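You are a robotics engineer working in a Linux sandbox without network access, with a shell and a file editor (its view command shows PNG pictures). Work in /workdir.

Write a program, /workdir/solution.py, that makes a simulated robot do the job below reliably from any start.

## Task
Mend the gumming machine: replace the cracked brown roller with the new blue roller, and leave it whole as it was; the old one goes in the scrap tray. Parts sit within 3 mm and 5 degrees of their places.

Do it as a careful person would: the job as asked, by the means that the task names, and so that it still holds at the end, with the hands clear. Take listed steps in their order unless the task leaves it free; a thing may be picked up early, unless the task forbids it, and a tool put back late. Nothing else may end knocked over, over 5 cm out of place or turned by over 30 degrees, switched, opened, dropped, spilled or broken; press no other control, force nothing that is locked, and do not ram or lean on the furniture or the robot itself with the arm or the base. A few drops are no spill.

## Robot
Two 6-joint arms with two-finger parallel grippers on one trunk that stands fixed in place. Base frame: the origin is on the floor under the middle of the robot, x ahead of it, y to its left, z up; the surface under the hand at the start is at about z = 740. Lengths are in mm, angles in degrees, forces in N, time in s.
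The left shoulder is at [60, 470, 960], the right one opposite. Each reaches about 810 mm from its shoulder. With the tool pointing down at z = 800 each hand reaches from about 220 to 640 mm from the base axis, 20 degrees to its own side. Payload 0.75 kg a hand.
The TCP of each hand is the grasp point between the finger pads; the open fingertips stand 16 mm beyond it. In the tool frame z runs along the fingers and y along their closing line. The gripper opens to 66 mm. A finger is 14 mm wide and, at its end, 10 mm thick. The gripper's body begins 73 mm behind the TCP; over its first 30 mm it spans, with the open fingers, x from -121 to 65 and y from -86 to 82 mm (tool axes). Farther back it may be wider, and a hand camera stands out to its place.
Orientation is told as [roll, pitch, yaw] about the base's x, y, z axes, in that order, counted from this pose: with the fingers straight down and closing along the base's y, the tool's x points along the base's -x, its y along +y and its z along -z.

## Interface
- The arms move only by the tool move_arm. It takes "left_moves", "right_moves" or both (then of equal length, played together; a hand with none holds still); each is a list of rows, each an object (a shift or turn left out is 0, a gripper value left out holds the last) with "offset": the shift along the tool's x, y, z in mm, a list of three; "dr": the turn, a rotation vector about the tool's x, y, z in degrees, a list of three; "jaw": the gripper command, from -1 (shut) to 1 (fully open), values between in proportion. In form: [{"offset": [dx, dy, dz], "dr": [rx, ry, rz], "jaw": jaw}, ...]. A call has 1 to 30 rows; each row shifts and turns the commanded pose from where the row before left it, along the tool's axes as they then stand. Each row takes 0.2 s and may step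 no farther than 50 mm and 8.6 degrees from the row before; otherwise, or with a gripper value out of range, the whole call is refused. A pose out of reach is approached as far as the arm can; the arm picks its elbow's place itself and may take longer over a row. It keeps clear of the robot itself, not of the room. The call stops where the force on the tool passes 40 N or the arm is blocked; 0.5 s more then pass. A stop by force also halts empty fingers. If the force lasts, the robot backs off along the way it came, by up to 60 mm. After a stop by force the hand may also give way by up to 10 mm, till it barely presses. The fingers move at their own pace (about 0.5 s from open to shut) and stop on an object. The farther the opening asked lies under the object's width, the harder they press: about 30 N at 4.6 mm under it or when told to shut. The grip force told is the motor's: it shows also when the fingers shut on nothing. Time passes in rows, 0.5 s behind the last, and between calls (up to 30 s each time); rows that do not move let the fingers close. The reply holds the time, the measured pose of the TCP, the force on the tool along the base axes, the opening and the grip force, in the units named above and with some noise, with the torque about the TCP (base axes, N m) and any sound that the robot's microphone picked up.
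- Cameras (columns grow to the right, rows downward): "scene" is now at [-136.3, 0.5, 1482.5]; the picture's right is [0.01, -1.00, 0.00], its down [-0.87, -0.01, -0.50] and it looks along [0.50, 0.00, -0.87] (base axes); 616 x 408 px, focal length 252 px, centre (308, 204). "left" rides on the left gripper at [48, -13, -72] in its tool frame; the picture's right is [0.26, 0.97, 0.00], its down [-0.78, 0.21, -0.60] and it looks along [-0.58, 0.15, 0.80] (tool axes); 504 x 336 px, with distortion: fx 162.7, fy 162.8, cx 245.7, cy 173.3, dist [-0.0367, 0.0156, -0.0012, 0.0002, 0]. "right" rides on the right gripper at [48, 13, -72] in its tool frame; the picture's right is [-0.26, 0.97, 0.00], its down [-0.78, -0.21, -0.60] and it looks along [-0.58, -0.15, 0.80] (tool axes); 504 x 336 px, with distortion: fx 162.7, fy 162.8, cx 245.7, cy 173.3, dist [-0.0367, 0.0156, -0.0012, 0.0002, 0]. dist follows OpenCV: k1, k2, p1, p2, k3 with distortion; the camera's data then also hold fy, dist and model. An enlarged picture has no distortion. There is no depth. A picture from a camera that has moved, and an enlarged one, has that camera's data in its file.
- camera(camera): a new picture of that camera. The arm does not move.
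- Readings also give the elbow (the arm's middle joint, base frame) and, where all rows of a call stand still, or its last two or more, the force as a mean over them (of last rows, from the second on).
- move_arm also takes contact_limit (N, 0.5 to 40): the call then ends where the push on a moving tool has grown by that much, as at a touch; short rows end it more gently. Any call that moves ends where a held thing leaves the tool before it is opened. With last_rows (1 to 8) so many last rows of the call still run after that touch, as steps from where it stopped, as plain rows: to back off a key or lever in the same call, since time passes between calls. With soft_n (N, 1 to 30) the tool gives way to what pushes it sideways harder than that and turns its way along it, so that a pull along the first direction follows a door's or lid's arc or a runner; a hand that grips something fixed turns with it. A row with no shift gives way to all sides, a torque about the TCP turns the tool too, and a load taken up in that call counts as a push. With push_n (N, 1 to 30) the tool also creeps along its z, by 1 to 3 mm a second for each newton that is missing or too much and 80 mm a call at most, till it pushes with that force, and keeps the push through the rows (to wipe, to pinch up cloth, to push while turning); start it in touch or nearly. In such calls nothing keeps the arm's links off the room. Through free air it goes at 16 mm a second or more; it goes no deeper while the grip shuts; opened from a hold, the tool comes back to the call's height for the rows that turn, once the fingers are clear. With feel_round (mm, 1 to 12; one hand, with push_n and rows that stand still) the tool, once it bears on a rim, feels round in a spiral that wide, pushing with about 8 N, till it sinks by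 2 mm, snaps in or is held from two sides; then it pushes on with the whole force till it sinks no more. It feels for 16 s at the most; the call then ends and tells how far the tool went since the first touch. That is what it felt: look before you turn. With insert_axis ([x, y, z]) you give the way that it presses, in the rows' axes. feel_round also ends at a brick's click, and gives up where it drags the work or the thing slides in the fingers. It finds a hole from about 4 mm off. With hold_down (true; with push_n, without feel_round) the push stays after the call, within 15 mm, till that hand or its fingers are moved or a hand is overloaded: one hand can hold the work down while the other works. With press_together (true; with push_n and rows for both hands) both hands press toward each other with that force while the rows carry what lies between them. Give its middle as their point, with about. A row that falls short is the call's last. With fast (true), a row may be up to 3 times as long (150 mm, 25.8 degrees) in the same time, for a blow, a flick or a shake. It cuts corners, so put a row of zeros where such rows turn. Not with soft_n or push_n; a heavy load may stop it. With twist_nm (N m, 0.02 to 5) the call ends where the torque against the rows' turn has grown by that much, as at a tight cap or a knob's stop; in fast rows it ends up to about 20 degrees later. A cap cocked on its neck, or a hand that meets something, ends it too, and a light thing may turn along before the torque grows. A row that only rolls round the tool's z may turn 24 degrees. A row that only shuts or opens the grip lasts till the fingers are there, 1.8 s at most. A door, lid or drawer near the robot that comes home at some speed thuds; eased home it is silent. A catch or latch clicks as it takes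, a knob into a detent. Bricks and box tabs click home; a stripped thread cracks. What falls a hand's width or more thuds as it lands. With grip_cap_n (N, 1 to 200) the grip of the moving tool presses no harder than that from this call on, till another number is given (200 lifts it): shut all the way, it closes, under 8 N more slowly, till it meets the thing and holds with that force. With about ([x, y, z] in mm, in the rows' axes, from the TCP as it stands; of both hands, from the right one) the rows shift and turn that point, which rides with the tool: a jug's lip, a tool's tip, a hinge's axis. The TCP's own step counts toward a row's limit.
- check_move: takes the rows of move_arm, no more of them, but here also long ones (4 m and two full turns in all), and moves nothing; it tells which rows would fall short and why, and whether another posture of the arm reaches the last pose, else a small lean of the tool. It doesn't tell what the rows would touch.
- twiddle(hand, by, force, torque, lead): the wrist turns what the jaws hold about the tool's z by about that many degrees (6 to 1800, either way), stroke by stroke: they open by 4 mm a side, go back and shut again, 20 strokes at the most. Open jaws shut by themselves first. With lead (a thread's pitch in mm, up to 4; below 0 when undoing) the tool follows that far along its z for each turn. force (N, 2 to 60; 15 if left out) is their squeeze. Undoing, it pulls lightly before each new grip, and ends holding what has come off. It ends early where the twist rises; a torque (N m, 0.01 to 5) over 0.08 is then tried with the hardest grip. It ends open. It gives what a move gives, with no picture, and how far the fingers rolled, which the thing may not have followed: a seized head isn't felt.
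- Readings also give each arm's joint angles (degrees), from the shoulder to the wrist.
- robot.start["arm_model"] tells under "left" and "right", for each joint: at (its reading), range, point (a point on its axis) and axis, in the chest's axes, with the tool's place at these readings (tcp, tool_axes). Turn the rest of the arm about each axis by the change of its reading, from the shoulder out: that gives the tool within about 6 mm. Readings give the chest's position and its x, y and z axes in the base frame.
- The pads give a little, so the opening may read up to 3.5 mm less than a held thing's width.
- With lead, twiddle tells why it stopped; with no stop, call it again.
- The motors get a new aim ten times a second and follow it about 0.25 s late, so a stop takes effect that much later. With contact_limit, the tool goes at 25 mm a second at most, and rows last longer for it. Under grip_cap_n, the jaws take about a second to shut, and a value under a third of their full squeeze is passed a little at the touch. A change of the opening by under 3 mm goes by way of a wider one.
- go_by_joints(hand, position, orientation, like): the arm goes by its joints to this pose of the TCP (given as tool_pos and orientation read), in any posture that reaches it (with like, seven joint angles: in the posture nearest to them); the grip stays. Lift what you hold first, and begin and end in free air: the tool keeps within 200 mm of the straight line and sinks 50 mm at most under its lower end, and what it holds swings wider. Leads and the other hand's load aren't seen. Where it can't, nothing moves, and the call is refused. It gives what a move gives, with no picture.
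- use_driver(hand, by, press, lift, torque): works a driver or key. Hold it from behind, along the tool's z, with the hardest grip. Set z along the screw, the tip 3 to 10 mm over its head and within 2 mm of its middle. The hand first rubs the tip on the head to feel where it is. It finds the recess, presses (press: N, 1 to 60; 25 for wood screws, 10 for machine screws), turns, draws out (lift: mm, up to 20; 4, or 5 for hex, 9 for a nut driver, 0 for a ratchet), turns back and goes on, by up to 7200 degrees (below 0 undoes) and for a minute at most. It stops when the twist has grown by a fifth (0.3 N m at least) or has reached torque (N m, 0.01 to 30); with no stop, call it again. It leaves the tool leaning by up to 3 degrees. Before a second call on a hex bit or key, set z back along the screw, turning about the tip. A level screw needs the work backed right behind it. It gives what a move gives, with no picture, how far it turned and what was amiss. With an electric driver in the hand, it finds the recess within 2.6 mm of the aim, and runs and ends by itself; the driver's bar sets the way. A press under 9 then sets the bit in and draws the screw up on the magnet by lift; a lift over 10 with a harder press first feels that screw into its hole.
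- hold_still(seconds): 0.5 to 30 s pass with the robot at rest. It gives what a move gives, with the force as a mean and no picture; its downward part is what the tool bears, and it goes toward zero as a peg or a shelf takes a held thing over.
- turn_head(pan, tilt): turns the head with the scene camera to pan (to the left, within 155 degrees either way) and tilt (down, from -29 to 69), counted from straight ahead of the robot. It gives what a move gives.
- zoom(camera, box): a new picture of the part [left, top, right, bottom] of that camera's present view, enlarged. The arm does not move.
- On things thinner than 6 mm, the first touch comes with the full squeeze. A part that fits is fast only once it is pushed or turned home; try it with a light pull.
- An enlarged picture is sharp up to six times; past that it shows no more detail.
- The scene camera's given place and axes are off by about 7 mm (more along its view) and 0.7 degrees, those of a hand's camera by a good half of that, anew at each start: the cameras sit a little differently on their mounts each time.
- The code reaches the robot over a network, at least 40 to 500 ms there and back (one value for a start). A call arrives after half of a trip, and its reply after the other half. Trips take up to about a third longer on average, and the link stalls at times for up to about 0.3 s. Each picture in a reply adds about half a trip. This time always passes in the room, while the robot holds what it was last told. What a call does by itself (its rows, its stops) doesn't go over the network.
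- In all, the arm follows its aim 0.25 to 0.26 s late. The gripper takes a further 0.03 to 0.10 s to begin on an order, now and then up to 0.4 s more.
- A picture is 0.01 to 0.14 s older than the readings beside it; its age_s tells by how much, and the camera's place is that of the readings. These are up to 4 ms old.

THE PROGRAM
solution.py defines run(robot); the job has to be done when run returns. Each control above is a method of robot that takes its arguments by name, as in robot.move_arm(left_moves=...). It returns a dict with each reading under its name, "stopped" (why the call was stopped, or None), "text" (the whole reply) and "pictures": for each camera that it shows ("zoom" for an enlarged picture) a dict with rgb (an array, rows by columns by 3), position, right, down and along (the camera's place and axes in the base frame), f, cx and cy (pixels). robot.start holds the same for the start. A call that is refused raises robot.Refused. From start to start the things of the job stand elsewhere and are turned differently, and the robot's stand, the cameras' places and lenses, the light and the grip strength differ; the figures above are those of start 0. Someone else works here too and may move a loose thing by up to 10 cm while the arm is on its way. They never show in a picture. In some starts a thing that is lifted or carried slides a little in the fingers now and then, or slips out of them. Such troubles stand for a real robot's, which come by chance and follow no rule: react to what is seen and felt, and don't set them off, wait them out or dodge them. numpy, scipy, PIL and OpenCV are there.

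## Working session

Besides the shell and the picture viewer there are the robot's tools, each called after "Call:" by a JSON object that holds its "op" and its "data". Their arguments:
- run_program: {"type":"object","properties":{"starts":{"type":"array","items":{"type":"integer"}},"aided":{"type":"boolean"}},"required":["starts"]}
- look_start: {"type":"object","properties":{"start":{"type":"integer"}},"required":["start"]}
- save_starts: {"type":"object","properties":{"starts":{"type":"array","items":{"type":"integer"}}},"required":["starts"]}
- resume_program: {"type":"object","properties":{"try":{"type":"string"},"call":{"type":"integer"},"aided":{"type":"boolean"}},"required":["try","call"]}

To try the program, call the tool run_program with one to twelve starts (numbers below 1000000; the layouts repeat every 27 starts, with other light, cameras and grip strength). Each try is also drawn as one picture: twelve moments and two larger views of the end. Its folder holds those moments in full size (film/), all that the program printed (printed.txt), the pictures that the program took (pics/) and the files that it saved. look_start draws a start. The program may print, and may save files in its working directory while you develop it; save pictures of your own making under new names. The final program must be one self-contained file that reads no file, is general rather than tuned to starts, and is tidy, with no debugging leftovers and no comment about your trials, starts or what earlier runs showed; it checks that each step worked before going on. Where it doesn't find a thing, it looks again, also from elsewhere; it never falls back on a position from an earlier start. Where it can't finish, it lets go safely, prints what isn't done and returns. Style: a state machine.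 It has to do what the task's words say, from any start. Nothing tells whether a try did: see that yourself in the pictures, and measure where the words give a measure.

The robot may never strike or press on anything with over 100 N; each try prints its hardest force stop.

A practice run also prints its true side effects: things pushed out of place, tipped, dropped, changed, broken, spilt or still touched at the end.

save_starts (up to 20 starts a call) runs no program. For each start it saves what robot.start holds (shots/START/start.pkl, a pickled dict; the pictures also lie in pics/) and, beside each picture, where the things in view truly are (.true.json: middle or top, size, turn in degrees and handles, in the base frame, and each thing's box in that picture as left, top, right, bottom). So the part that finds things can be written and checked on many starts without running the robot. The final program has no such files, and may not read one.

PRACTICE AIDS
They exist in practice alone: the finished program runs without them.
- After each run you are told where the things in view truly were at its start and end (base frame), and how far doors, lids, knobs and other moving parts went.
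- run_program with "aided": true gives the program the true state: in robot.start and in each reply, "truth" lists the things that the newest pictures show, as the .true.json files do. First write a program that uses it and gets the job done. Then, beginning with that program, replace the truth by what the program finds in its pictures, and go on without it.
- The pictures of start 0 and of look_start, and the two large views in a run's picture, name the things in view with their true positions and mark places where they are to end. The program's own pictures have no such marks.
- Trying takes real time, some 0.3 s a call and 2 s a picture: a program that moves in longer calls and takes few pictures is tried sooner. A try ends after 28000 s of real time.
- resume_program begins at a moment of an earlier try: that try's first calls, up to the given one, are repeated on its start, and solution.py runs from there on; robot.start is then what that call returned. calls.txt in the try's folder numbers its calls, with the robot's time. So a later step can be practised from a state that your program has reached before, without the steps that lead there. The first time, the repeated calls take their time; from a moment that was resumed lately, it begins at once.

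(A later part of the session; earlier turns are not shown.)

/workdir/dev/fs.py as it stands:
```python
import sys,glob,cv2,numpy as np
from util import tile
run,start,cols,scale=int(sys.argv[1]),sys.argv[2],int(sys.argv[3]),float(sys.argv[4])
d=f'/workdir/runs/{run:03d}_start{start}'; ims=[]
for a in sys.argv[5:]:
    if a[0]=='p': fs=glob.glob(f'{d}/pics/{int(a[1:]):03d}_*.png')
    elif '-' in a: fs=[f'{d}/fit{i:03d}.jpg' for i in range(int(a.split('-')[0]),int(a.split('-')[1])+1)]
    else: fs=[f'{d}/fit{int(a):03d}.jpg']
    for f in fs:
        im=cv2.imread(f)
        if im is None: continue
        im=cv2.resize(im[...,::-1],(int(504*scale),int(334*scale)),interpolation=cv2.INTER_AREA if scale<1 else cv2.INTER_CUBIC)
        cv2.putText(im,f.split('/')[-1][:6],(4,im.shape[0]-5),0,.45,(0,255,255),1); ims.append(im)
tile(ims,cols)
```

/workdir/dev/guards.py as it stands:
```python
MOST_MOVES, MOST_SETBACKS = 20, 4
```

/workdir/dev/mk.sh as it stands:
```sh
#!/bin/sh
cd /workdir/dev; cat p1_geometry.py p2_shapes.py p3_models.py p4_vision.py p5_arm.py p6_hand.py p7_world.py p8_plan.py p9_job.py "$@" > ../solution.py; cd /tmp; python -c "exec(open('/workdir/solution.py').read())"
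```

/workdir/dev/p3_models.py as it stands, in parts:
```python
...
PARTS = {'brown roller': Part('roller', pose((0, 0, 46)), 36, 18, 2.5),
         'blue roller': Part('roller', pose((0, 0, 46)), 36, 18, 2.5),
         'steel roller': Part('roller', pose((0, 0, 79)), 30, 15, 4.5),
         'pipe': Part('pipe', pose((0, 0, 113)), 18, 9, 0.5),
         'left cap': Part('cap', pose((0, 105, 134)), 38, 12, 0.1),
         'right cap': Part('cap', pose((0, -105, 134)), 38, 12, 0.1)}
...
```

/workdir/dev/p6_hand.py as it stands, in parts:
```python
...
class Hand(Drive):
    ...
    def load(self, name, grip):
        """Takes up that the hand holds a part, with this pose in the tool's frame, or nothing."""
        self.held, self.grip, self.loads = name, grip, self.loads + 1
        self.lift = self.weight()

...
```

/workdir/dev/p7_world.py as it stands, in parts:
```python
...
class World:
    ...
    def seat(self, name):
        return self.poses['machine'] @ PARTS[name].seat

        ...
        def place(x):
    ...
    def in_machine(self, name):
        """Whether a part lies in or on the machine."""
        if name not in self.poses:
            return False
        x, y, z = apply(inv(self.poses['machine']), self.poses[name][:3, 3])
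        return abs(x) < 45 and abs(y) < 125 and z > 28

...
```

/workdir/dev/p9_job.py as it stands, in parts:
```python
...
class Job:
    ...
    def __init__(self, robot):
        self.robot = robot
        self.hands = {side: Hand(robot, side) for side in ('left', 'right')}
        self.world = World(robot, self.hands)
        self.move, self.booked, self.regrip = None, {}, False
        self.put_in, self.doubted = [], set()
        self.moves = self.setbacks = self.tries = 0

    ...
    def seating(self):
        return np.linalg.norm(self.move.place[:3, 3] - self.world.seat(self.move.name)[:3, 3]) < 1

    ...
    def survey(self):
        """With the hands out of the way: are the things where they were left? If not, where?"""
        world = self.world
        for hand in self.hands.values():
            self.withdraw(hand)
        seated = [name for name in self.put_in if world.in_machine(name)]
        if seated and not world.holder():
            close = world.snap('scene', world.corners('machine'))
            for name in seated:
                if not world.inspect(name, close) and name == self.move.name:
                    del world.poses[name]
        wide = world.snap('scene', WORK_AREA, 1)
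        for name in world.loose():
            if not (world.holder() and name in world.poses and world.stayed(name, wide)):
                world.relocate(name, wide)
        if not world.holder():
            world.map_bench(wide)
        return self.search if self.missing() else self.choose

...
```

Call:
{"op": "run_program", "data": {"starts": [2,11,12,13,14,15], "aided": true}}

```text
start 2: the program ran to its end; ended at 82 s after 51 calls; force stops 0; side effects: none; picture: runs/016_start2/film.png
truly, at the start (base frame, mm): new blue roller middle [388.0, 254.0, 770.0], turned -106.0 degrees; steel roller middle [452.0, -55.0, 819.0], turned -90.0 degrees; gum pipe middle [452.0, -55.0, 853.0], turned -90.0 degrees; keeper cap middle [452.0, 50.0, 874.0], turned -90.0 degrees; keeper cap middle [452.0, -160.0, 874.0], turned -90.0 degrees; cracked brown roller middle [452.0, -55.0, 786.0], turned -90.0 degrees; scrap top [426.0, -293.0, 744.0], turned -91.0 degrees; roller rest middle [460.0, 233.0, 750.0], turned -106.0 degrees; scrap tray middle [426.0, -293.0, 757.0], turned -91.0 degrees; leaflet middle [747.0, 54.0, 873.0], turned -86.0 degrees
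truly, at the end (base frame, mm): new blue roller middle [388.0, 254.0, 770.0], turned -106.0 degrees; steel roller middle [452.0, -55.0, 819.0], turned -90.0 degrees; gum pipe middle [452.0, -55.0, 853.0], turned -90.0 degrees; keeper cap middle [332.0, 96.0, 752.0], turned -90.0 degrees; keeper cap middle [452.0, -160.0, 874.0], turned -90.0 degrees; cracked brown roller middle [452.0, -55.0, 786.0], turned -90.0 degrees; scrap top [426.0, -293.0, 744.0], turned -91.0 degrees; roller rest middle [460.0, 233.0, 750.0], turned -106.0 degrees; test plate middle [377.0, -533.0, 749.0], turned -90.0 degrees; scrap tray middle [426.0, -293.0, 757.0], turned -91.0 degrees; head clamp bar middle [502.0, -533.0, 746.0], turned -90.0 degrees; leaflet middle [747.0, 54.0, 873.0], turned -86.0 degrees
Traceback (most recent call last):
  File "solution.py", line 1869, in run
    try: J.run()
         ~~~~~^^
  File "solution.py", line 1501, in run
    state = state()
  File "solution.py", line 1851, in g
    try: r = f(self)
             ~^^^^^^
  File "solution.py", line 1750, in release
    self.put_in = [other for other in self.put_in if other != name] + [name] * self.seating()
                                                                      ~~~~~~~^~~~~~~~~~~~~~~~
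TypeError: can't multiply sequence by non-int of type 'numpy.bool'

calls 51 cpu 23

start 11: the program ran to its end; ended at 106 s after 51 calls; force stops 0; side effects: none; picture: runs/016_start11/film.png
truly, at the start (base frame, mm): new blue roller middle [469.0, 263.0, 767.0], turned -11.0 degrees; steel roller middle [452.0, -55.0, 819.0], turned -90.0 degrees; gum pipe middle [452.0, -55.0, 853.0], turned -90.0 degrees; keeper cap middle [452.0, 50.0, 874.0], turned -90.0 degrees; keeper cap middle [452.0, -160.0, 874.0], turned -90.0 degrees; cracked brown roller middle [452.0, -55.0, 786.0], turned -90.0 degrees; scrap top [430.0, -303.0, 744.0], turned -82.0 degrees; roller rest middle [448.0, 261.0, 750.0], turned -97.0 degrees; scrap tray middle [430.0, -303.0, 757.0], turned -82.0 degrees
truly, at the end (base frame, mm): new blue roller middle [469.0, 263.0, 767.0], turned -11.0 degrees; steel roller middle [452.0, -55.0, 819.0], turned -90.0 degrees; gum pipe middle [452.0, -55.0, 853.0], turned -90.0 degrees; keeper cap middle [393.0, 141.0, 752.0], turned -119.0 degrees; keeper cap middle [452.0, -160.0, 874.0], turned -90.0 degrees; cracked brown roller middle [452.0, -55.0, 786.0], turned -90.0 degrees; scrap top [430.0, -303.0, 744.0], turned -82.0 degrees; roller rest middle [448.0, 261.0, 750.0], turned -97.0 degrees; test plate middle [377.0, -533.0, 749.0], turned -90.0 degrees; leaflet middle [769.0, 7.0, 873.0], turned -88.0 degrees; scrap tray middle [430.0, -303.0, 757.0], turned -82.0 degrees; head clamp bar middle [502.0, -533.0, 746.0], turned -90.0 degrees; tail clamp bar middle [557.0, -555.0, 747.0], turned -90.0 degrees
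Traceback (most recent call last):
  File "solution.py", line 1869, in run
    try: J.run()
         ~~~~~^^
  File "solution.py", line 1501, in run
    state = state()
  File "solution.py", line 1851, in g
    try: r = f(self)
             ~^^^^^^
  File "solution.py", line 1750, in release
    self.put_in = [other for other in self.put_in if other != name] + [name] * self.seating()
                                                                      ~~~~~~~^~~~~~~~~~~~~~~~
TypeError: can't multiply sequence by non-int of type 'numpy.bool'

calls 51 cpu 26

start 12: the program ran to its end; ended at 90 s after 53 calls; force stops 0; side effects: none; picture: runs/016_start12/film.png
truly, at the start (base frame, mm): new blue roller middle [472.0, 117.0, 758.0], turned -180.0 degrees; steel roller middle [452.0, -55.0, 819.0], turned -90.0 degrees; gum pipe middle [452.0, -55.0, 853.0], turned -90.0 degrees; keeper cap middle [452.0, 50.0, 874.0], turned -90.0 degrees; keeper cap middle [452.0, -160.0, 874.0], turned -90.0 degrees; cracked brown roller middle [452.0, -55.0, 786.0], turned -90.0 degrees; scrap top [427.0, -281.0, 744.0], turned -100.0 degrees; scrap tray middle [427.0, -281.0, 757.0], turned -100.0 degrees; roller rest middle [510.0, 267.0, 750.0], turned -87.0 degrees; leaflet middle [724.0, -113.0, 873.0], turned -88.0 degrees; test plate middle [377.0, -533.0, 749.0], turned -90.0 degrees; head clamp bar middle [502.0, -533.0, 746.0], turned -90.0 degrees
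truly, at the end (base frame, mm): new blue roller middle [472.0, 117.0, 758.0], turned -180.0 degrees; steel roller middle [452.0, -55.0, 819.0], turned -90.0 degrees; gum pipe middle [452.0, -55.0, 853.0], turned -90.0 degrees; keeper cap middle [342.0, 305.0, 752.0], turned -120.0 degrees; keeper cap middle [452.0, -160.0, 874.0], turned -90.0 degrees; cracked brown roller middle [452.0, -55.0, 786.0], turned -90.0 degrees; scrap top [427.0, -281.0, 744.0], turned -100.0 degrees; roller rest middle [510.0, 267.0, 750.0], turned -87.0 degrees; test plate middle [377.0, -533.0, 749.0], turned -90.0 degrees; scrap tray middle [427.0, -281.0, 757.0], turned -100.0 degrees; head clamp bar middle [502.0, -533.0, 746.0], turned -90.0 degrees
Traceback (most recent call last):
  File "solution.py", line 1869, in run
    try: J.run()
         ~~~~~^^
  File "solution.py", line 1501, in run
    state = state()
  File "solution.py", line 1851, in g
    try: r = f(self)
             ~^^^^^^
  File "solution.py", line 1750, in release
    self.put_in = [other for other in self.put_in if other != name] + [name] * self.seating()
                                                                      ~~~~~~~^~~~~~~~~~~~~~~~
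TypeError: can't multiply sequence by non-int of type 'numpy.bool'

calls 53 cpu 22

start 13: the program ran to its end; ended at 88 s after 54 calls; force stops 0; side effects: none; picture: runs/016_start13/film.png
truly, at the start (base frame, mm): new blue roller middle [388.0, 167.0, 767.0], turned -156.0 degrees; steel roller middle [452.0, -105.0, 819.0], turned -90.0 degrees; gum pipe middle [452.0, -105.0, 853.0], turned -90.0 degrees; keeper cap middle [452.0, 0.0, 874.0], turned -90.0 degrees; keeper cap middle [452.0, -210.0, 874.0], turned -90.0 degrees; cracked brown roller middle [452.0, -105.0, 786.0], turned -90.0 degrees; scrap top [454.0, -395.0, 744.0], turned -88.0 degrees; roller rest middle [412.0, 149.0, 750.0], turned -72.0 degrees; scrap tray middle [454.0, -395.0, 757.0], turned -88.0 degrees
truly, at the end (base frame, mm): new blue roller middle [388.0, 167.0, 767.0], turned -156.0 degrees; steel roller middle [452.0, -105.0, 819.0], turned -90.0 degrees; gum pipe middle [452.0, -105.0, 853.0], turned -90.0 degrees; keeper cap middle [326.0, 252.0, 752.0], turned -120.0 degrees; keeper cap middle [452.0, -210.0, 874.0], turned -90.0 degrees; cracked brown roller middle [452.0, -105.0, 786.0], turned -90.0 degrees; scrap top [454.0, -395.0, 744.0], turned -88.0 degrees; roller rest middle [412.0, 149.0, 750.0], turned -72.0 degrees; test plate middle [377.0, -583.0, 749.0], turned -90.0 degrees; scrap tray middle [454.0, -395.0, 757.0], turned -88.0 degrees; head clamp bar middle [502.0, -583.0, 746.0], turned -90.0 degrees
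Traceback (most recent call last):
  File "solution.py", line 1869, in run
    try: J.run()
         ~~~~~^^
  File "solution.py", line 1501, in run
    state = state()
  File "solution.py", line 1851, in g
    try: r = f(self)
             ~^^^^^^
  File "solution.py", line 1750, in release
    self.put_in = [other for other in self.put_in if other != name] + [name] * self.seating()
                                                                      ~~~~~~~^~~~~~~~~~~~~~~~
TypeError: can't multiply sequence by non-int of type 'numpy.bool'

calls 54 cpu 23

start 14: the program ran to its end; ended at 81 s after 49 calls; force stops 0; side effects: none; picture: runs/016_start14/film.png
truly, at the start (base frame, mm): new blue roller middle [521.0, 183.0, 758.0], turned -156.0 degrees; steel roller middle [452.0, -5.0, 819.0], turned -90.0 degrees; gum pipe middle [452.0, -5.0, 853.0], turned -90.0 degrees; keeper cap middle [452.0, 100.0, 874.0], turned -90.0 degrees; keeper cap middle [452.0, -110.0, 874.0], turned -90.0 degrees; cracked brown roller middle [452.0, -5.0, 786.0], turned -90.0 degrees; scrap top [430.0, -256.0, 744.0], turned -104.0 degrees; scrap tray middle [430.0, -256.0, 757.0], turned -104.0 degrees; roller rest middle [426.0, 291.0, 750.0], turned -75.0 degrees
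truly, at the end (base frame, mm): new blue roller middle [521.0, 183.0, 758.0], turned -156.0 degrees; steel roller middle [452.0, -5.0, 819.0], turned -90.0 degrees; gum pipe middle [452.0, -5.0, 853.0], turned -90.0 degrees; keeper cap middle [313.0, 144.0, 752.0], turned -60.0 degrees; keeper cap middle [452.0, -110.0, 874.0], turned -90.0 degrees; cracked brown roller middle [452.0, -5.0, 786.0], turned -90.0 degrees; scrap top [430.0, -256.0, 744.0], turned -104.0 degrees; roller rest middle [426.0, 291.0, 750.0], turned -75.0 degrees; test plate middle [377.0, -483.0, 749.0], turned -90.0 degrees; head clamp bar middle [502.0, -483.0, 746.0], turned -90.0 degrees; scrap tray middle [430.0, -256.0, 757.0], turned -104.0 degrees; tail clamp bar middle [557.0, -505.0, 747.0], turned -90.0 degrees
Traceback (most recent call last):
  File "solution.py", line 1869, in run
    try: J.run()
         ~~~~~^^
  File "solution.py", line 1501, in run
    state = state()
  File "solution.py", line 1851, in g
    try: r = f(self)
             ~^^^^^^
  File "solution.py", line 1750, in release
    self.put_in = [other for other in self.put_in if other != name] + [name] * self.seating()
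                                                                      ~~~~~~~^~~~~~~~~~~~~~~~
TypeError: can't multiply sequence by non-int of type 'numpy.bool'

calls 49 cpu 24

start 15: the program ran to its end; ended at 89 s after 48 calls; force stops 0; side effects: none; picture: runs/016_start15/film.png
truly, at the start (base frame, mm): new blue roller middle [343.0, -39.0, 761.0], turned -117.0 degrees; steel roller middle [452.0, -155.0, 819.0], turned -90.0 degrees; gum pipe middle [452.0, -155.0, 853.0], turned -90.0 degrees; keeper cap middle [452.0, -50.0, 874.0], turned -90.0 degrees; keeper cap middle [452.0, -260.0, 874.0], turned -90.0 degrees; cracked brown roller middle [452.0, -155.0, 786.0], turned -90.0 degrees; scrap top [440.0, -378.0, 744.0], turned -94.0 degrees; roller rest middle [443.0, 118.0, 750.0], turned -106.0 degrees; scrap tray middle [440.0, -378.0, 757.0], turned -94.0 degrees; test plate middle [377.0, -633.0, 749.0], turned -90.0 degrees
truly, at the end (base frame, mm): new blue roller middle [343.0, -39.0, 761.0], turned -117.0 degrees; steel roller middle [452.0, -155.0, 819.0], turned -90.0 degrees; gum pipe middle [452.0, -155.0, 853.0], turned -90.0 degrees; keeper cap middle [304.0, 27.0, 752.0], turned -60.0 degrees; cracked brown roller middle [452.0, -155.0, 786.0], turned -90.0 degrees; scrap top [440.0, -378.0, 744.0], turned -94.0 degrees; roller rest middle [443.0, 118.0, 750.0], turned -106.0 degrees; scrap tray middle [440.0, -378.0, 757.0], turned -94.0 degrees
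Traceback (most recent call last):
  File "solution.py", line 1869, in run
    try: J.run()
         ~~~~~^^
  File "solution.py", line 1501, in run
    state = state()
  File "solution.py", line 1851, in g
    try: r = f(self)
             ~^^^^^^
  File "solution.py", line 1750, in release
    self.put_in = [other for other in self.put_in if other != name] + [name] * self.seating()
                                                                      ~~~~~~~^~~~~~~~~~~~~~~~
TypeError: can't multiply sequence by non-int of type 'numpy.bool'

calls 48 cpu 19
```

```bash
cd /workdir/dev; python - <<'EOF'
p='p9_job.py'; s=open(p).read()
s=s.replace("return np.linalg.norm(self.move.place[:3, 3] - self.world.seat(self.move.name)[:3, 3]) < 1","return bool(np.linalg.norm(self.move.place[:3, 3] - self.world.seat(self.move.name)[:3, 3]) < 1)")
s=s.replace("self.put_in = [other for other in self.put_in if other != name] + [name] * self.seating()","self.put_in = self.put_in | {name} if self.seating() else self.put_in - {name}")
s=s.replace("self.put_in, self.doubted = [], set()","self.put_in, self.doubted = set(), set()")
s=s.replace("seated = [name for name in self.put_in if world.in_machine(name)]","seated = [name for name in PARTS if name in self.put_in and world.in_machine(name)]")
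open(p,'w').write(s)
EOF
./mk.sh devlog.py guards.py
```

```text
(no output)
```

Call:
{"op": "run_program", "data": {"starts": [2,12], "aided": true}}

```text
start 2: the program ran to its end; ended at 990 s after 710 calls; force stops 0; side effects: none; picture: runs/017_start2/film.png
truly, at the start (base frame, mm): new blue roller middle [388.0, 254.0, 770.0], turned -106.0 degrees; steel roller middle [452.0, -55.0, 819.0], turned -90.0 degrees; gum pipe middle [452.0, -55.0, 853.0], turned -90.0 degrees; keeper cap middle [452.0, 50.0, 874.0], turned -90.0 degrees; keeper cap middle [452.0, -160.0, 874.0], turned -90.0 degrees; cracked brown roller middle [452.0, -55.0, 786.0], turned -90.0 degrees; scrap top [426.0, -293.0, 744.0], turned -91.0 degrees; roller rest middle [460.0, 233.0, 750.0], turned -106.0 degrees; scrap tray middle [426.0, -293.0, 757.0], turned -91.0 degrees; leaflet middle [747.0, 54.0, 873.0], turned -86.0 degrees
truly, at the end (base frame, mm): new blue roller middle [452.0, -56.0, 786.0], turned -90.0 degrees; steel roller middle [451.0, -54.0, 818.0], turned -90.0 degrees; gum pipe middle [335.0, -53.0, 749.0], turned -90.0 degrees; keeper cap middle [333.0, 96.0, 752.0], turned -90.0 degrees; keeper cap middle [455.0, -392.0, 752.0], turned -91.0 degrees; cracked brown roller middle [423.0, -290.0, 762.0], turned 179.0 degrees; scrap top [429.0, -292.0, 744.0], turned -91.0 degrees; test plate middle [377.0, -533.0, 749.0], turned -90.0 degrees; scrap tray middle [429.0, -292.0, 757.0], turned -91.0 degrees; head clamp bar middle [502.0, -533.0, 746.0], turned -90.0 degrees
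lift: the steel roller doesn't come free
choose: no way is free to go on with the steel roller
choose: no way is free to go on with the steel roller
choose: no way is free to go on with the steel roller
Not done: the steel roller, the pipe, the left cap, the right cap
calls 710 cpu 216

start 12: the program ran to its end; ended at 837 s after 575 calls; force stops 1, the hardest at 54 N; side effects: none; picture: runs/017_start12/film.png
truly, at the start (base frame, mm): new blue roller middle [472.0, 117.0, 758.0], turned -180.0 degrees; steel roller middle [452.0, -55.0, 819.0], turned -90.0 degrees; gum pipe middle [452.0, -55.0, 853.0], turned -90.0 degrees; keeper cap middle [452.0, 50.0, 874.0], turned -90.0 degrees; keeper cap middle [452.0, -160.0, 874.0], turned -90.0 degrees; cracked brown roller middle [452.0, -55.0, 786.0], turned -90.0 degrees; scrap top [427.0, -281.0, 744.0], turned -100.0 degrees; scrap tray middle [427.0, -281.0, 757.0], turned -100.0 degrees; roller rest middle [510.0, 267.0, 750.0], turned -87.0 degrees; leaflet middle [724.0, -113.0, 873.0], turned -88.0 degrees; test plate middle [377.0, -533.0, 749.0], turned -90.0 degrees; head clamp bar middle [502.0, -533.0, 746.0], turned -90.0 degrees
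truly, at the end (base frame, mm): new blue roller middle [452.0, -55.0, 786.0], turned 90.0 degrees; steel roller middle [452.0, -54.0, 818.0], turned -90.0 degrees; gum pipe middle [452.0, -55.0, 853.0], turned -90.0 degrees; keeper cap middle [452.0, 50.0, 874.0], turned -90.0 degrees; keeper cap middle [452.0, -160.0, 874.0], turned -91.0 degrees; cracked brown roller middle [429.0, -269.0, 762.0], turned 170.0 degrees; scrap top [427.0, -281.0, 744.0], turned -100.0 degrees; test plate middle [377.0, -533.0, 749.0], turned -90.0 degrees; scrap tray middle [427.0, -281.0, 757.0], turned -100.0 degrees; head clamp bar middle [502.0, -533.0, 746.0], turned -90.0 degrees
reach: stopped in row 4 (left hand): the force on the tool passed its limit at 54 N (the readings are from after the stop); the commanded pose is now the measured one
The machine is whole again with the blue roller in it, and the brown one is in the scrap tray.
calls 575 cpu 154
```

```bash
cd /workdir/runs; cat > ../dev/lg.sh <<'EOF'
#!/bin/sh
# lg.sh run start : the state lines of a log
grep -E "^[0-9]+ ([A-Z]| move)" /workdir/runs/$(printf %03d $1)_start$2/log.txt | sed -E "s/\('([a-z ]+)', '([a-z]+)'\)//; s/ +/ /g" | awk '/CHOOSE|SETBACK|STOP/{printf "\n"} /GRASP|LIFT|CARRY|RELEASE|HEARD|CHOOSE/{next} {printf "%s| ", $0}' | cut -c1-330
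EOF
chmod +x ../dev/lg.sh; ../dev/lg.sh 17 12; echo; ../dev/lg.sh 17 2
```

```text
0 PREPARE | 6 CALIBRATE | 14 SURVEY | 
18 move left cap left cost 2.8 take [ 0. 103.1 150.7 -90. -0. -8. ] put [-100. 223.1 28.7 -90. -0. -8. ] 6.9s| 18 REACH | 43 LAY | 54 SURVEY | 
56 move right cap right cost 2.1 take [ -0. -103.1 150.7 90. -0. 8. ] put [ 0. -343.1 28.7 90. 0. 8. ] 1.2s| 56 REACH | 77 LAY | 89 SURVEY | 
91 move pipe left cost 14.5 take [ 0. 25.4 124.1 -90. -0. -23. ] put [-170. 325.4 20.1 -90. -0. -23. ] 1.1s| 91 REACH | 114 LAY | 124 SURVEY | 
126 move steel roller right cost 9.4 take [ 0. 1.9 84.7 90. -0. 8. ] put [-120. 1.9 20.7 90. 0. 8. ] 1.0s| 126 REACH | 154 LAY | 169 SURVEY | 
171 move brown roller right cost 2.3 take [ 0. 1.9 51.7 90. -0. 8. ] put [ -23. -227.8 27.7 -9.7 7.9 -1.3] 0.1s| 171 REACH | 211 LAY | 224 SURVEY | 
227 move blue roller left cost 15.2 take [-26.1 171.4 24.2 0.1 44.5 0.1] put [-14.6 275.2 35.9 92.9 -2. 43.9] 3.7s| 227 REACH | 
233 STOP stopped in row 4 (left hand): the force on the tool passed its limit at 54 N (the readings are from after the stop); the commanded pose is now the measured one| 
233 SETBACK stopped in row 4 (left hand): the force on the tool passed its limit at 54 N (the readings are from after the stop); the commanded pose is now the measured one| 233 RECOVER | 237 SURVEY | 
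240 move blue roller left cost 19.1 take [-24.6 172.9 23.6 0.1 37.4 -9.5] put [-14.7 276.1 36.4 92.9 -1.7 36.9] 3.9s| 240 REACH | 260 LAY | 272 SURVEY | 
275 move blue roller left cost 5.0 take [-16.9 328.6 31.6 93.1 -1.2 23. ] put [ -0.3 -11.6 47.5 -90. 11. -23. ] 0.2s| 275 REACH | 295 ALIGN | 308 INSERT | 336 SURVEY | 
340 move steel roller right cost 2.4 take [-115.9 0.3 20.7 89. 0.1 8. ] put [ 0. 1.9 84.7 90. -0. 8. ] 0.1s| 340 REACH | 368 ALIGN | 373 INSERT | 401 SURVEY | 
405 move pipe left cost 4.9 take [-170.2 312.2 20.1 -90.1 -0.1 -30. ] put [ -0. 13.4 124.1 -90. -0. -30. ] 0.1s| 405 REACH | 425 ALIGN | 458 INSERT | 478 SURVEY | 
482 move left cap left cost 1.2 take [-100.6 223.3 28.7 -90.2 -0. -8. ] put [ 0. 103.1 150.7 -90. -0. -8. ] 0.1s| 482 REACH | 506 ALIGN | 510 INSERT | 520 SURVEY | 
524 move right cap right cost 4.8 take [ -0.1 -341.5 29.6 -90.5 -0.3 -30. ] put [ -0. -103.6 151.6 -90. -0. -30. ] 0.1s| 524 REACH | 547 ALIGN | 561 INSERT | 571 SURVEY | 

0 PREPARE | 6 CALIBRATE | 14 SURVEY | 
18 move left cap left cost 1.9 take [ 0. 103.1 150.7 -89.8 -0. -8. ] put [-120. 148.1 28.7 -90. -0. -8. ] 6.8s| 18 REACH | 43 LAY | 55 SURVEY | 
57 move right cap right cost 2.1 take [ 0. -103.1 150.7 90.2 -0. 8. ] put [ 0. -343.1 28.7 90. 0. 8. ] 7.3s| 57 REACH | 77 LAY | 89 SURVEY | 95 SEARCH | 
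104 move pipe right cost 3.0 take [ 0. 0.7 123.8 90.2 -0. 16. ] put [-120. 0.7 19.8 90. 0.1 16. ] 6.7s| 104 REACH | 128 LAY | 141 SURVEY | 
143 move steel roller left cost 13.7 take [ -2.6 -0.7 84.8 -89.8 23. -16. ] put [ 7.4 286.3 31.8 -106.3 -4.5 -15.3] 4.6s| 143 REACH | 
170 SETBACK the steel roller doesn't come free| 170 RECOVER | 184 SURVEY | 
186 move steel roller left cost 2.5 take [-119.2 277.2 195.5 -59.7 28.9 -1.8] put [ 7.8 287.7 30.4 -106.3 -4.5 -15.3] 5.0s| 190 LAY | 205 SURVEY | 
207 move brown roller right cost 2.4 take [ 0. 1.9 51.7 90.2 -0. 8. ] put [ -24.2 -239.5 27.7 -1.1 8. -0.2] 0.1s| 207 REACH | 243 LAY | 256 SURVEY | 
259 move blue roller left cost 5.3 take [ -72.2 284.7 33.6 -106.1 -7.9 -28.2] put [ -0.3 -23.6 47.6 -89.8 10.4 -30. ] 0.2s| 259 REACH | 281 ALIGN | 304 INSERT | 341 SURVEY | 
345 move steel roller left cost 8.0 take [ 1.4 265.4 31.9 -106.3 -9.9 -35.2] put [ 0. -22.6 85.4 -89.8 -0. -37. ] 0.1s| 345 REACH | 367 ALIGN | 376 INSERT | 408 SURVEY | 
412 move pipe right cost 1.9 take [-117.9 2.6 19.8 90.1 0. 16. ] put [ 0. 0.7 123.8 90.2 -0. 16. ] 0.1s| 412 REACH | 436 ALIGN | 444 INSERT | 462 SURVEY | 
466 move pipe right cost 3.0 take [ 0. 1.1 124.1 90.2 -0. 16. ] put [-120. 0.7 19.8 90. 0.1 16. ] 2.2s| 466 REACH | 489 SURVEY | 
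491 move pipe right cost 6.1 take [-121.7 -277.3 191.1 90. 0.7 16.2] put [-120.1 0.3 17. 89.9 0. 16.3] 2.9s| 495 LAY | 504 SURVEY | 
508 move pipe right cost 2.4 take [-117.7 -21.9 19.2 90.3 -0. 8. ] put [ 0. -23.1 123.2 90.2 -0. 8. ] 0.1s| 508 REACH | 530 ALIGN | 547 INSERT | 563 SURVEY | 
567 move pipe right cost 3.0 take [ 0. 1. 123.6 90.2 -0. 15.9] put [-120. 0.7 19.8 90. 0.1 16. ] 2.2s| 567 REACH | 590 SURVEY | 
592 move pipe right cost 4.9 take [-121.5 -277.4 192.5 89.5 1.1 17.3] put [-120.2 -0.1 17.9 89.9 0.1 16.3] 2.8s| 596 LAY | 606 SURVEY | 
610 move pipe right cost 1.9 take [-118.2 2.7 19.8 90.6 -0.1 16. ] put [ 0. 0.7 123.8 90.2 -0. 16. ] 0.1s| 610 REACH | 631 ALIGN | 641 INSERT | 660 SURVEY | 
664 move pipe right cost 3.0 take [ 0. 1.4 123.8 90.2 -0. 16. ] put [-120. 0.7 19.8 90. 0.1 16. ] 2.1s| 664 REACH | 686 LAY | 696 SURVEY | 

700 SETBACK no way is free to go on with the steel roller| 700 RECOVER | 702 SURVEY | 

705 SETBACK no way is free to go on with the steel roller| 705 RECOVER | 707 SURVEY | 

710 SETBACK no way is free to go on with the steel roller| 710 GIVE_UP | 
```

View /workdir/runs/017_start12/film.png

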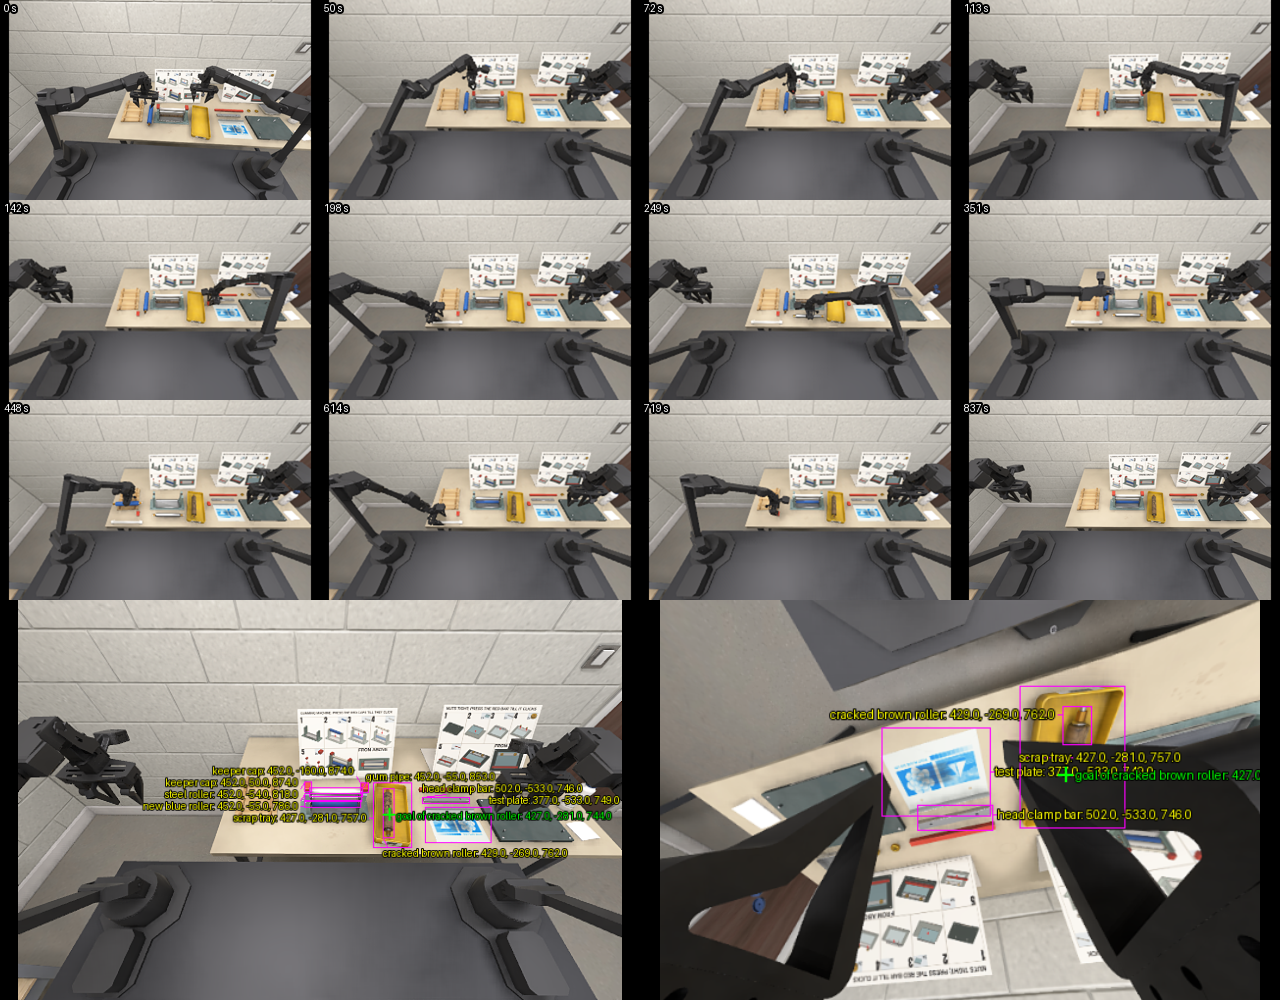

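```bash
cd /workdir/runs; awk '$1>=224 && $1<=262' 017_start12/log.txt | cut -c1-200 | grep -v pose | head -50; sed -n '226,236p' 017_start12/calls.txt | cut -c1-200
```

```text
224 SURVEY 
226   fit [71] tray sc 0.70 tra0.72/63 x [-2.5  1.2  0.3] err[ 0.7 -1.3  0.3] 0.3s
226   fit [72] rest sc 0.77 res0.78/130 x [ 0. -0.  0.]  0.4s
226   fit [73] brown roller sc 0.10 bro0.11/18 x [-0.   0.1  0.1] err[  2.1 -10.4   0.   -0.1] 0.4s
226   fit [74] brown roller sc 0.09 bro0.10/18 x [-0.   0.1  0.1] err[  2.1 -10.4   0.   -0.1] 0.4s
227   fit [75] brown roller sc 0.63 bro0.64/127 x [-8.5 -4.8  0.1] err[-1.3 -1.3  0.  -0.1] 0.4s
227   fit [76] blue roller sc 0.60 blu0.67/17 x [-0. -0. -0.] err[-2.6 -0.6  0.7  0.1] 0.4s
227   fit [77] steel roller sc 0.63 ste0.66/39 x [ 0.6 -0.5 -0.5] err[-6.   1.1  0.  -0.8] 0.2s
227   fit [78] pipe sc 0.82 pip0.84/63 x [-0. -0.  0.] err[-0.3 -0.2  0.  -0.1] 0.3s
227   fit [79] left cap sc 0.51 lef0.60/11 x [-0. -0. -0.] err[-0.5 -0.9  0.  -0.2] 0.2s
227   fit [80] right cap sc 0.69 rig0.79/13 x [-0.1  0.1 -0. ] err[-1.  -0.9  0.  -0.3] 0.2s
227 CHOOSE 
227  move blue roller left cost 15.2 take [-26.1 171.4  24.2   0.1  44.5   0.1] put [-14.6 275.2  35.9  92.9  -2.   43.9] 3.7s
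227 REACH ('blue roller', 'left')
230     nudge [-27.  166.2 101.6] miss [-0.8 -5.2  7.4 -0.9 -0.4 -0.6] F [-10.2   9.7  13.4] lift 0.0 op 64.7
231     nudge [-27.2 166.5 101.9] miss [-1.  -4.9  7.6 -0.6 -0.5 -0.3] F [-10.6   8.1  12.2] lift 0.0 op 64.6
232   fit [81] blue roller sc 0.77 blu0.88/14 mac0.43/62 res0.88/180 x [ 0.2 -0.2 -0.4  0.3 -0.5 -0.4 -0.4  0.  -1.  -0.2  0.1] err[-2.6 -0.1 -0.3  0.2] 0.6s
233 RECOVER ('blue roller', 'left')
237 SURVEY 
239   fit [82] tray sc 0.70 tra0.73/63 x [-0.2  0.3  0. ] err[ 0.4 -1.4  0.3] 0.3s
239   fit [83] rest sc 0.76 res0.77/130 x [-0. -0. -0.]  0.4s
239   fit [84] brown roller sc 0.34 bro0.38/18 x [-0.4 -0.4 -0.1] err[-1.6 -0.8  0.  -0.1] 0.4s
239   fit [85] brown roller sc 0.34 bro0.38/18 x [-0.4 -0.4 -0.1] err[-1.6 -0.8  0.  -0.1] 0.4s
240   fit [86] brown roller sc 0.63 bro0.64/126 x [-0.3 -0.3 -0. ] err[-1.5 -0.9  0.  -0.1] 0.4s
240   fit [87] blue roller sc 0.60 blu0.67/17 x [ 0.2  0.5 -0. ] err[-2.1 -0.3 -0.3  0.2] 0.4s
240   fit [88] steel roller sc 0.62 ste0.65/39 x [ 0.1 -0.4 -0.2] err[-6.   0.7  0.  -1. ] 0.2s
240   fit [89] pipe sc 0.82 pip0.85/63 x [ 0.  0. -0.] err[-0.3 -0.2  0.  -0.1] 0.3s
240   fit [90] left cap sc 0.51 lef0.60/11 x [-0. -0.  0.] err[-0.5 -0.9  0.  -0.2] 0.2s
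240   fit [91] right cap sc 0.69 rig0.79/13 x [-0.1  0.  -0. ] err[-1.1 -0.9  0.  -0.3] 0.2s
240 CHOOSE 
240  move blue roller left cost 19.1 take [-24.6 172.9  23.6   0.1  37.4  -9.5] put [-14.7 276.1  36.4  92.9  -1.7  36.9] 3.9s
240 REACH ('blue roller', 'left')
243     nudge [-24.7 186.2  92.9] miss [-0.  -1.4  1.  -0.3  0.4 -0.1] F [ 1.3 -3.  -4.6] lift 0.0 op 65.9
244   fit [92] blue roller sc 0.82 blu0.94/32 mac0.75/77 res0.85/149 x [ 0.8  0.2 -0.  -0.7 -0.1  0.2 -0.1  0.6  0.5  0.3  0.2] err[-1.6 -0.3  0.2  0.3] 0.6s
246   fit [93] blue roller sc 0.67 blu0.90/17 mac0.62/63 res0.67/107 x [-0.1 -0.  -0.4 -0.3 -0.4 -0.3  0.  -0.  -0.5 -0.5 -0.2] err[-1.6 -0.3 -0.4  0.2] 0.6s
247   fit [94] tray sc 0.70 tra0.72/63 x [-0.   0.1  0. ] err[ 0.3 -1.4  0.3] 0.1s
247   fit [95] rest sc 0.63 res0.65/63 x [ 0.  -0.5  0.1] err[  0.1  -0.3 -10.   -0. ] 0.1s
247   fit [96] brown roller sc 0.36 bro0.40/18 x [-0.2 -0.2 -0. ] err[-1.7 -0.6  0.  -0.1] 0.1s
247   fit [97] steel roller sc 0.61 ste0.64/39 x [ 0.  -0.3 -0.1] err[-6.   0.4  0.  -1.1] 0.1s
247   fit [98] pipe sc 0.79 pip0.82/63 x [-0.2 -0.  -0.1] err[-0.5 -0.3  0.  -0.2] 0.1s
247   fit [99] left cap sc 0.51 lef0.60/11 x [-0.   0.1 -0. ] err[-0.5 -0.8  0.  -0.2] 0.1s
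247   fit [100] right cap sc 0.68 rig0.78/13 x [-0.  0. -0.] err[-1.1 -0.9  0.  -0.4] 0.1s
247 GRASP ('blue roller', 'left')
250     nudge [-23.2 174.   28.3] miss [ 0.7  0.  -0.4  0.2 -0.1  0.7] F [-2.8  3.6  1.4] lift 0.0 op 56.1
251     creep [-24.5 173.3  23.3] miss [-0.6  0.4 -0.5  0.3 -0.1  0.4] F [-3.4  5.3  5.1] lift 0.0 op 56.1
252 LIFT ('blue roller', 'left')
253     creep [ 15.7 168.8  19.7] miss [-2.6 -2.3 -3.8  0.2  0.5  0.1] F [ 0.2  0.6 -8.7] lift 2.5 op 34.9
254     creep [ 17.6 170.   25.7] miss [-1.  -1.6 -0.5  0.6  0.   0.7] F [ 1.1  1.  -8.5] lift 3.8 op 34.9
255     creep [ 18.3 168.4  31.4] miss [-0.2 -2.9  1.1  0.5 -0.2  0.3] F [ 0.3 -2.  -8.8] lift 3.7 op 34.9
256 CARRY ('blue roller', 'left')
226 339.9 s zoom
227 341.6 s zoom
228 351.0 s move_arm
229 353.4 s move_arm
230 354.4 s move_arm
231 355.7 s move_arm
232 355.8 s zoom
233 357.9 s move_arm
234 359.0 s move_arm
235 360.1 s move_arm
236 361.5 s move_arm
```

```bash
cd /workdir/runs; awk '($1>=89 && $1<=104) || ($1>=155 && $1<=176)' 017_start2/log.txt | cut -c1-190 | grep -v pose | head -70; awk '($1>=408 && $1<=412) || ($1>=462 && $1<=466)|| ($1>=696 && $1<=700)' 017_start2/log.txt | cut -c1-160 | grep -E "steel|blue|pipe"
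```

```text
89 SURVEY 
91   fit [26] tray sc 0.76 tra0.79/64 x [-0.1  0.  -0. ] err[-0.1 -1.4 -0.3] 0.3s
91   fit [27] rest sc 0.65 res0.66/137 x [-0.  0.  0.]  0.4s
91   fit [28] blue roller sc 0.68 blu0.76/16 x [ 0.   0.5 -0. ] err[-2.3 -1.6  2.3 -0.2] 0.3s
91   fit [29] left cap sc 0.58 lef0.68/11 x [0.1 0.  0. ] err[-0.1 -0.7  0.   0. ] 0.2s
91   fit [30] right cap sc 0.29 rig0.34/13 x [ 0.3 -0.2 -0. ] err[-1.5 -7.   0.   0.7] 0.2s
91   fit [31] right cap sc 0.29 rig0.34/13 x [ 0.3 -0.2 -0. ] err[-1.4 -7.   0.   0.7] 0.2s
92   fit [32] right cap sc 0.19 rig0.22/14 x [-0.6  0.1  0. ] err[-2.4 -6.7  0.   0.7] 0.1s
92   fit [33] right cap sc 0.19 rig0.22/14 x [-0.6  0.1  0. ] err[-2.3 -6.7  0.   0.7] 0.1s
93   fit [34] right cap sc 0.32 rig0.36/14 x [-4.3 -0.   5.6] err[ 0.8 -2.7 -0.   6.4] 0.1s
93   fit [35] right cap sc 0.29 rig0.33/14 x [-4.9 -0.8  5.4] err[ 0.2 -3.5 -0.   6.1] 0.1s
94   fit [36] right cap sc 0.05 rig0.06/13 x [ 0.3  0.2 -0.4] err[ 21.2  -4.3  -0.  -38.1] 0.2s
94   fit [37] right cap sc 0.05 rig0.06/13 x [ 0.2 -0.1 -0.3] err[ 20.9  -4.5  -0.  -38. ] 0.1s
95   fit [38] right cap sc 0.10 rig0.10/26 x [-1.7  4.1 17.6] err[-27.2   0.3  -0.   -5.1] 0.2s
95   fit [39] right cap sc 0.11 rig0.12/26 x [-1.5  4.  17.9] err[-27.    0.2  -0.   -4.8] 0.2s
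95 SEARCH ('right cap', 'right')
98   fit [40] right cap sc 0.05 rig0.05/13 x [ 0.  -0.   1.9] err[ 11.1  -8.7  -0.  -57.3] 0.1s
98   fit [41] right cap sc 0.05 rig0.06/13 x [ 0.  -0.1  1.9] err[ 11.   -8.7  -0.  -57.3] 0.1s
99   fit [42] right cap sc 0.39 rig0.41/29 x [-4.   7.4  7.8] err[  6.9  -7.3  -0.  -89.9] 0.2s
99   fit [43] right cap sc 0.39 rig0.41/29 x [-4.   7.4  7.8] err[  6.9  -7.3  -0.  -89.9] 0.2s
103   fit [44] right cap sc 0.60 rig0.65/23 x [-5.3 -1.2 14.1] err[-0.3 -2.5 -0.  -0.1] 0.2s
104 CHOOSE 
104  move pipe right cost 3.0 take [  0.    0.7 123.8  90.2  -0.   16. ] put [-120.     0.7   19.8   90.     0.1   16. ] 6.7s
104 REACH ('pipe', 'right')
155     creep [-3.3  0.8 81.6] miss [-0.7  1.4 -3.2  0.5 -0.3  0.1] F [-3.6  7.3  1.6] lift 0.0 op 50.1
156 LIFT ('steel roller', 'left')
157     creep [ 0.5 -0.2 80.9] miss [-0.2 -0.1 -4.4  0.2  0.2 -0.1] F [ 1.4 -2.  -5.9] lift 4.5 op 29.1
158     creep [ 0.6 -0.8 85. ] miss [-0.1 -0.7 -1.8  0.3  0.2  0. ] F [ 3.3 -5.  -7.1] lift 6.0 op 29.1
159     creep [ 1.1 -1.  87.8] miss [ 0.3 -1.  -3.2  0.6  0.1  0. ] F [-2.8  3.  -7.9] lift 6.5 op 29.1
160     creep [ 0.7 -1.1 93.1] miss [ 0.  -1.  -0.7  0.9  0.4  0. ] F [-3.8  3.1 -9.3] lift 7.5 op 29.1
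161     creep [ 0.7 -1.1 93. ] miss [-0.  -1.  -6.1  0.9  0.2 -0. ] F [  8.5 -14.7  -8.2] lift 7.6 op 29.1
162     creep [ 0.7 -1.1 98.6] miss [ 0.1 -1.  -0.4  1.4  0.3  0.1] F [ -3.9   4.3 -10.3] lift 9.8 op 29.1
163     creep [ 0.8 -1.1 98. ] miss [-0.  -1.1 -6.6  1.1 -0.4  0.1] F [ 10.5 -19.6  -8.3] lift 9.7 op 29.1
164     creep [  0.6  -1.1 102.6] miss [-0.1 -1.1 -1.4  1.5 -0.4  0.3] F [ -1.7   2.6 -13.1] lift 12.1 op 29.1
165     creep [  0.8  -1.3 102.6] miss [ 0.  -1.3 -5.9  1.1  0.1  0.2] F [ 11.1 -18.9  -9.8] lift 12.4 op 29.1
166     creep [  0.7  -1.2 102. ] miss [-0.1 -1.3 -6.6  1.  -0.3  0.3] F [  8.5 -15.5 -11.9] lift 14.6 op 29.1
167     creep [  2.2  -1.5 109.5] miss [ 1.4 -1.5  1.5  1.7 -0.7 -0.3] F [ -0.6  -0.7 -14.3] lift 17.0 op 29.1
168     creep [  2.1  -1.6 108.6] miss [ 1.3 -1.7 -6.8  1.6 -0.9 -0. ] F [ 13.4 -22.3 -10.4] lift 16.2 op 29.1
169     creep [  2.4  -1.3 108. ] miss [ 1.6 -1.3 -6.5  1.2 -0.2  0. ] F [  6.3 -12.3 -16. ] lift 18.7 op 29.1
170     creep [  2.4  -1.4 108.3] miss [ 1.6 -1.4 -5.7  1.3 -0.4 -0. ] F [  7.6 -14.1 -17.3] lift 21.1 op 29.1
170 SETBACK the steel roller doesn't come free
170 RECOVER ('steel roller', 'left')
172     creep [  1.8  -6.3 123.1] miss [-0.7 -4.8  6.  -0.2 -0.3 -0.5] F [-6.9  9.7 -5. ] lift 4.5 op 29.1
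173     creep [  0.8  -4.1 125.6] miss [-1.7 -2.8 -3.4  0.8 -0.4  0.1] F [ 3.2 -6.4 -5.9] lift 1.9 op 29.1
174     creep [  1.4  -3.8 130.5] miss [-1.  -2.3 -1.   0.4  0.3 -0.2] F [  5.6 -11.2  -6. ] lift 3.0 op 29.1
175     creep [  1.1  -2.4 131.4] miss [-1.3 -1.1 -5.1  1.   0.1  0.4] F [ 0.6 -1.1 -8.3] lift 3.2 op 29.1
176     creep [  3.5  -3.8 140.8] miss [ 1.1 -2.3  3.3  0.   0.2 -0.2] F [ 1.6 -4.1 -7.7] lift 5.0 op 29.1
410   fit [140] blue roller sc 0.76 blu0.79/54 x [ 0.2 -0. ] err[-0.   0.3 -0.5  0. ] 0.4s
410   fit [141] steel roller sc 0.84 ste0.86/100 x [-1.6  0. ] err[ 1.  -1.3 -0.6  0. ] 0.2s
412   fit [147] pipe sc 0.72 pip0.74/59 x [-0. -0. -0.] err[-0.9 -0.   0.  -0.1] 0.3s
412   pose steel roller [ 0.   1.  77.4] -179.8 err[ 1.  -0.  -0.6  0. ]
412   pose pipe [-117.9    2.     9. ] 0.1 err[-0.9 -0.   0.  -0.1]
412   pose blue roller [-0.  -0.7 45.5] -179.8 err[-0.   0.3 -0.5  0. ]
412  move pipe right cost 1.9 take [-117.9    2.6   19.8   90.1    0.    16. ] put [  0.    0.7 123.8  90.2  -0.   16. ] 0.1s
412 REACH ('pipe', 'right')
464   fit [161] blue roller sc 0.75 blu0.77/55 x [0. 0.] err[-0.   0.3 -0.5  0. ] 0.3s
464   fit [162] steel roller sc 0.70 ste0.72/61 x [-14.3  -0.3] err[  1.   -0.  -14.9   0. ] 0.2s
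464   fit [163] pipe sc 0.71 pip0.72/142 x [-0.   0.3 -0. ] err[ 0.  -0.6  0.3  0. ] 0.3s
466   pose steel roller [ 0.   1.  63.1] -179.8 err[  1.   -0.  -14.9   0. ]
466   pose pipe [  0.    0.4 113.3] 0.2 err[ 0.  -0.6  0.3  0. ]
466   pose blue roller [-0.  -0.7 45.5] -179.8 err[-0.   0.3 -0.5  0. ]
466  move pipe right cost 3.0 take [  0.    1.1 124.1  90.2  -0.   16. ] put [-120.     0.7   19.8   90.     0.1   16. ] 2.2s
466 REACH ('pipe', 'right')
698   fit [281] blue roller sc 0.80 blu0.84/48 x [-0.  0.] err[-0.   0.3 -0.5  0. ] 0.4s
698   fit [282] steel roller sc 0.69 ste0.71/61 x [ 0.2 -0.1] err[  1.   -0.  -14.7   0. ] 0.2s
700   fit [288] pipe sc 0.69 pip0.72/59 x [1.8 1.  0.3] err[-0.9 -0.2  0.   0.2] 0.3s
700   pose steel roller [ 0.   1.  63.3] -179.8 err[  1.   -0.  -14.7   0. ]
700   pose pipe [-117.9    1.8    9. ] 0.4 err[-0.9 -0.2  0.   0.2]
700   pose blue roller [-0.  -0.7 45.5] -179.8 err[-0.   0.3 -0.5  0. ]
700 SETBACK no way is free to go on with the steel roller
```

```bash
cd /workdir/dev; ls ../runs/017_start12/film; python fs.py 17 12 2 1.3 81 92 93; python - <<'EOF'
from PIL import Image
import glob
f=sorted(glob.glob('/workdir/runs/017_start12/film/*'))
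print(Image.open(f[7]).size)
import pickle,numpy as np
L=pickle.load(open('/workdir/runs/017_start12/log.pkl','rb'))['log']
for i in range(227,236):
    n,kw,r=L[i]
    if n=='move_arm': print(i+1,r['left_tool_pos'],r['left_orientation'],r['left_ft_force'],r['left_moment'],r['left_joint angles'],r['left_elbow'])
EOF
```

```text
00_0s.png
01_50s.png
02_72s.png
03_113s.png
04_142s.png
05_198s.png
06_249s.png
07_351s.png
08_448s.png
09_614s.png
10_719s.png
11_837s.png
(640, 400)
228 [424.2, 123.4, 923.7] [-2.7, -42.4, 4.1] [-2.6, 4.7, 0.4] [0.01, 0.05, -0.07] [56.5, 19.7, 0.0, 100.7, -51.4, 46.1, 92.1] [147.5, 338.8, 1223.5]
229 [424.9, 121.6, 837.2] [-3.3, -43.0, 4.2] [-6.1, 4.8, 12.1] [-0.73, -0.13, -0.48] [56.7, 29.6, 0.0, 104.4, -65.4, 38.6, 110.4] [167.9, 302.5, 1192.0]
230 [424.6, 121.2, 837.1] [-3.3, -42.7, 4.3] [-10.2, 9.7, 13.4] [-0.96, -0.18, -0.41] [56.6, 29.6, 0.0, 104.2, -64.5, 38.7, 109.7] [167.9, 302.5, 1192.0]
231 [424.4, 121.5, 837.3] [-2.9, -42.8, 4.3] [-10.6, 8.1, 12.2] [-0.79, -0.21, -0.59] [56.8, 29.7, 0.0, 104.1, -64.4, 39.1, 109.6] [170.2, 302.8, 1192.2]
233 [423.3, 117.4, 835.4] [-5.3, -43.9, 7.2] [-1.2, 0.5, 2.1] [-0.28, 0.02, 0.04] [57.5, 30.3, 0.0, 104.2, -67.1, 39.3, 114.7] [170.4, 298.5, 1188.8]
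234 [422.8, 117.0, 835.1] [-5.3, -43.7, 7.1] [-2.4, 4.1, 1.3] [0.0, -0.01, 0.1] [57.5, 30.3, 0.0, 104.1, -66.8, 39.2, 114.4] [170.4, 298.5, 1188.8]
235 [423.0, 116.5, 835.1] [-5.3, -43.5, 6.9] [-3.8, 4.4, 2.5] [-0.15, -0.08, -0.07] [57.4, 30.3, 0.0, 104.0, -66.5, 39.1, 113.9] [170.4, 298.5, 1188.8]
236 [423.3, 115.7, 870.9] [-5.0, -43.6, 6.0] [0.2, -0.2, -3.1] [-0.07, -0.04, -0.06] [57.4, 25.8, 0.0, 103.2, -61.1, 41.1, 106.1] [157.2, 317.1, 1204.4]
```

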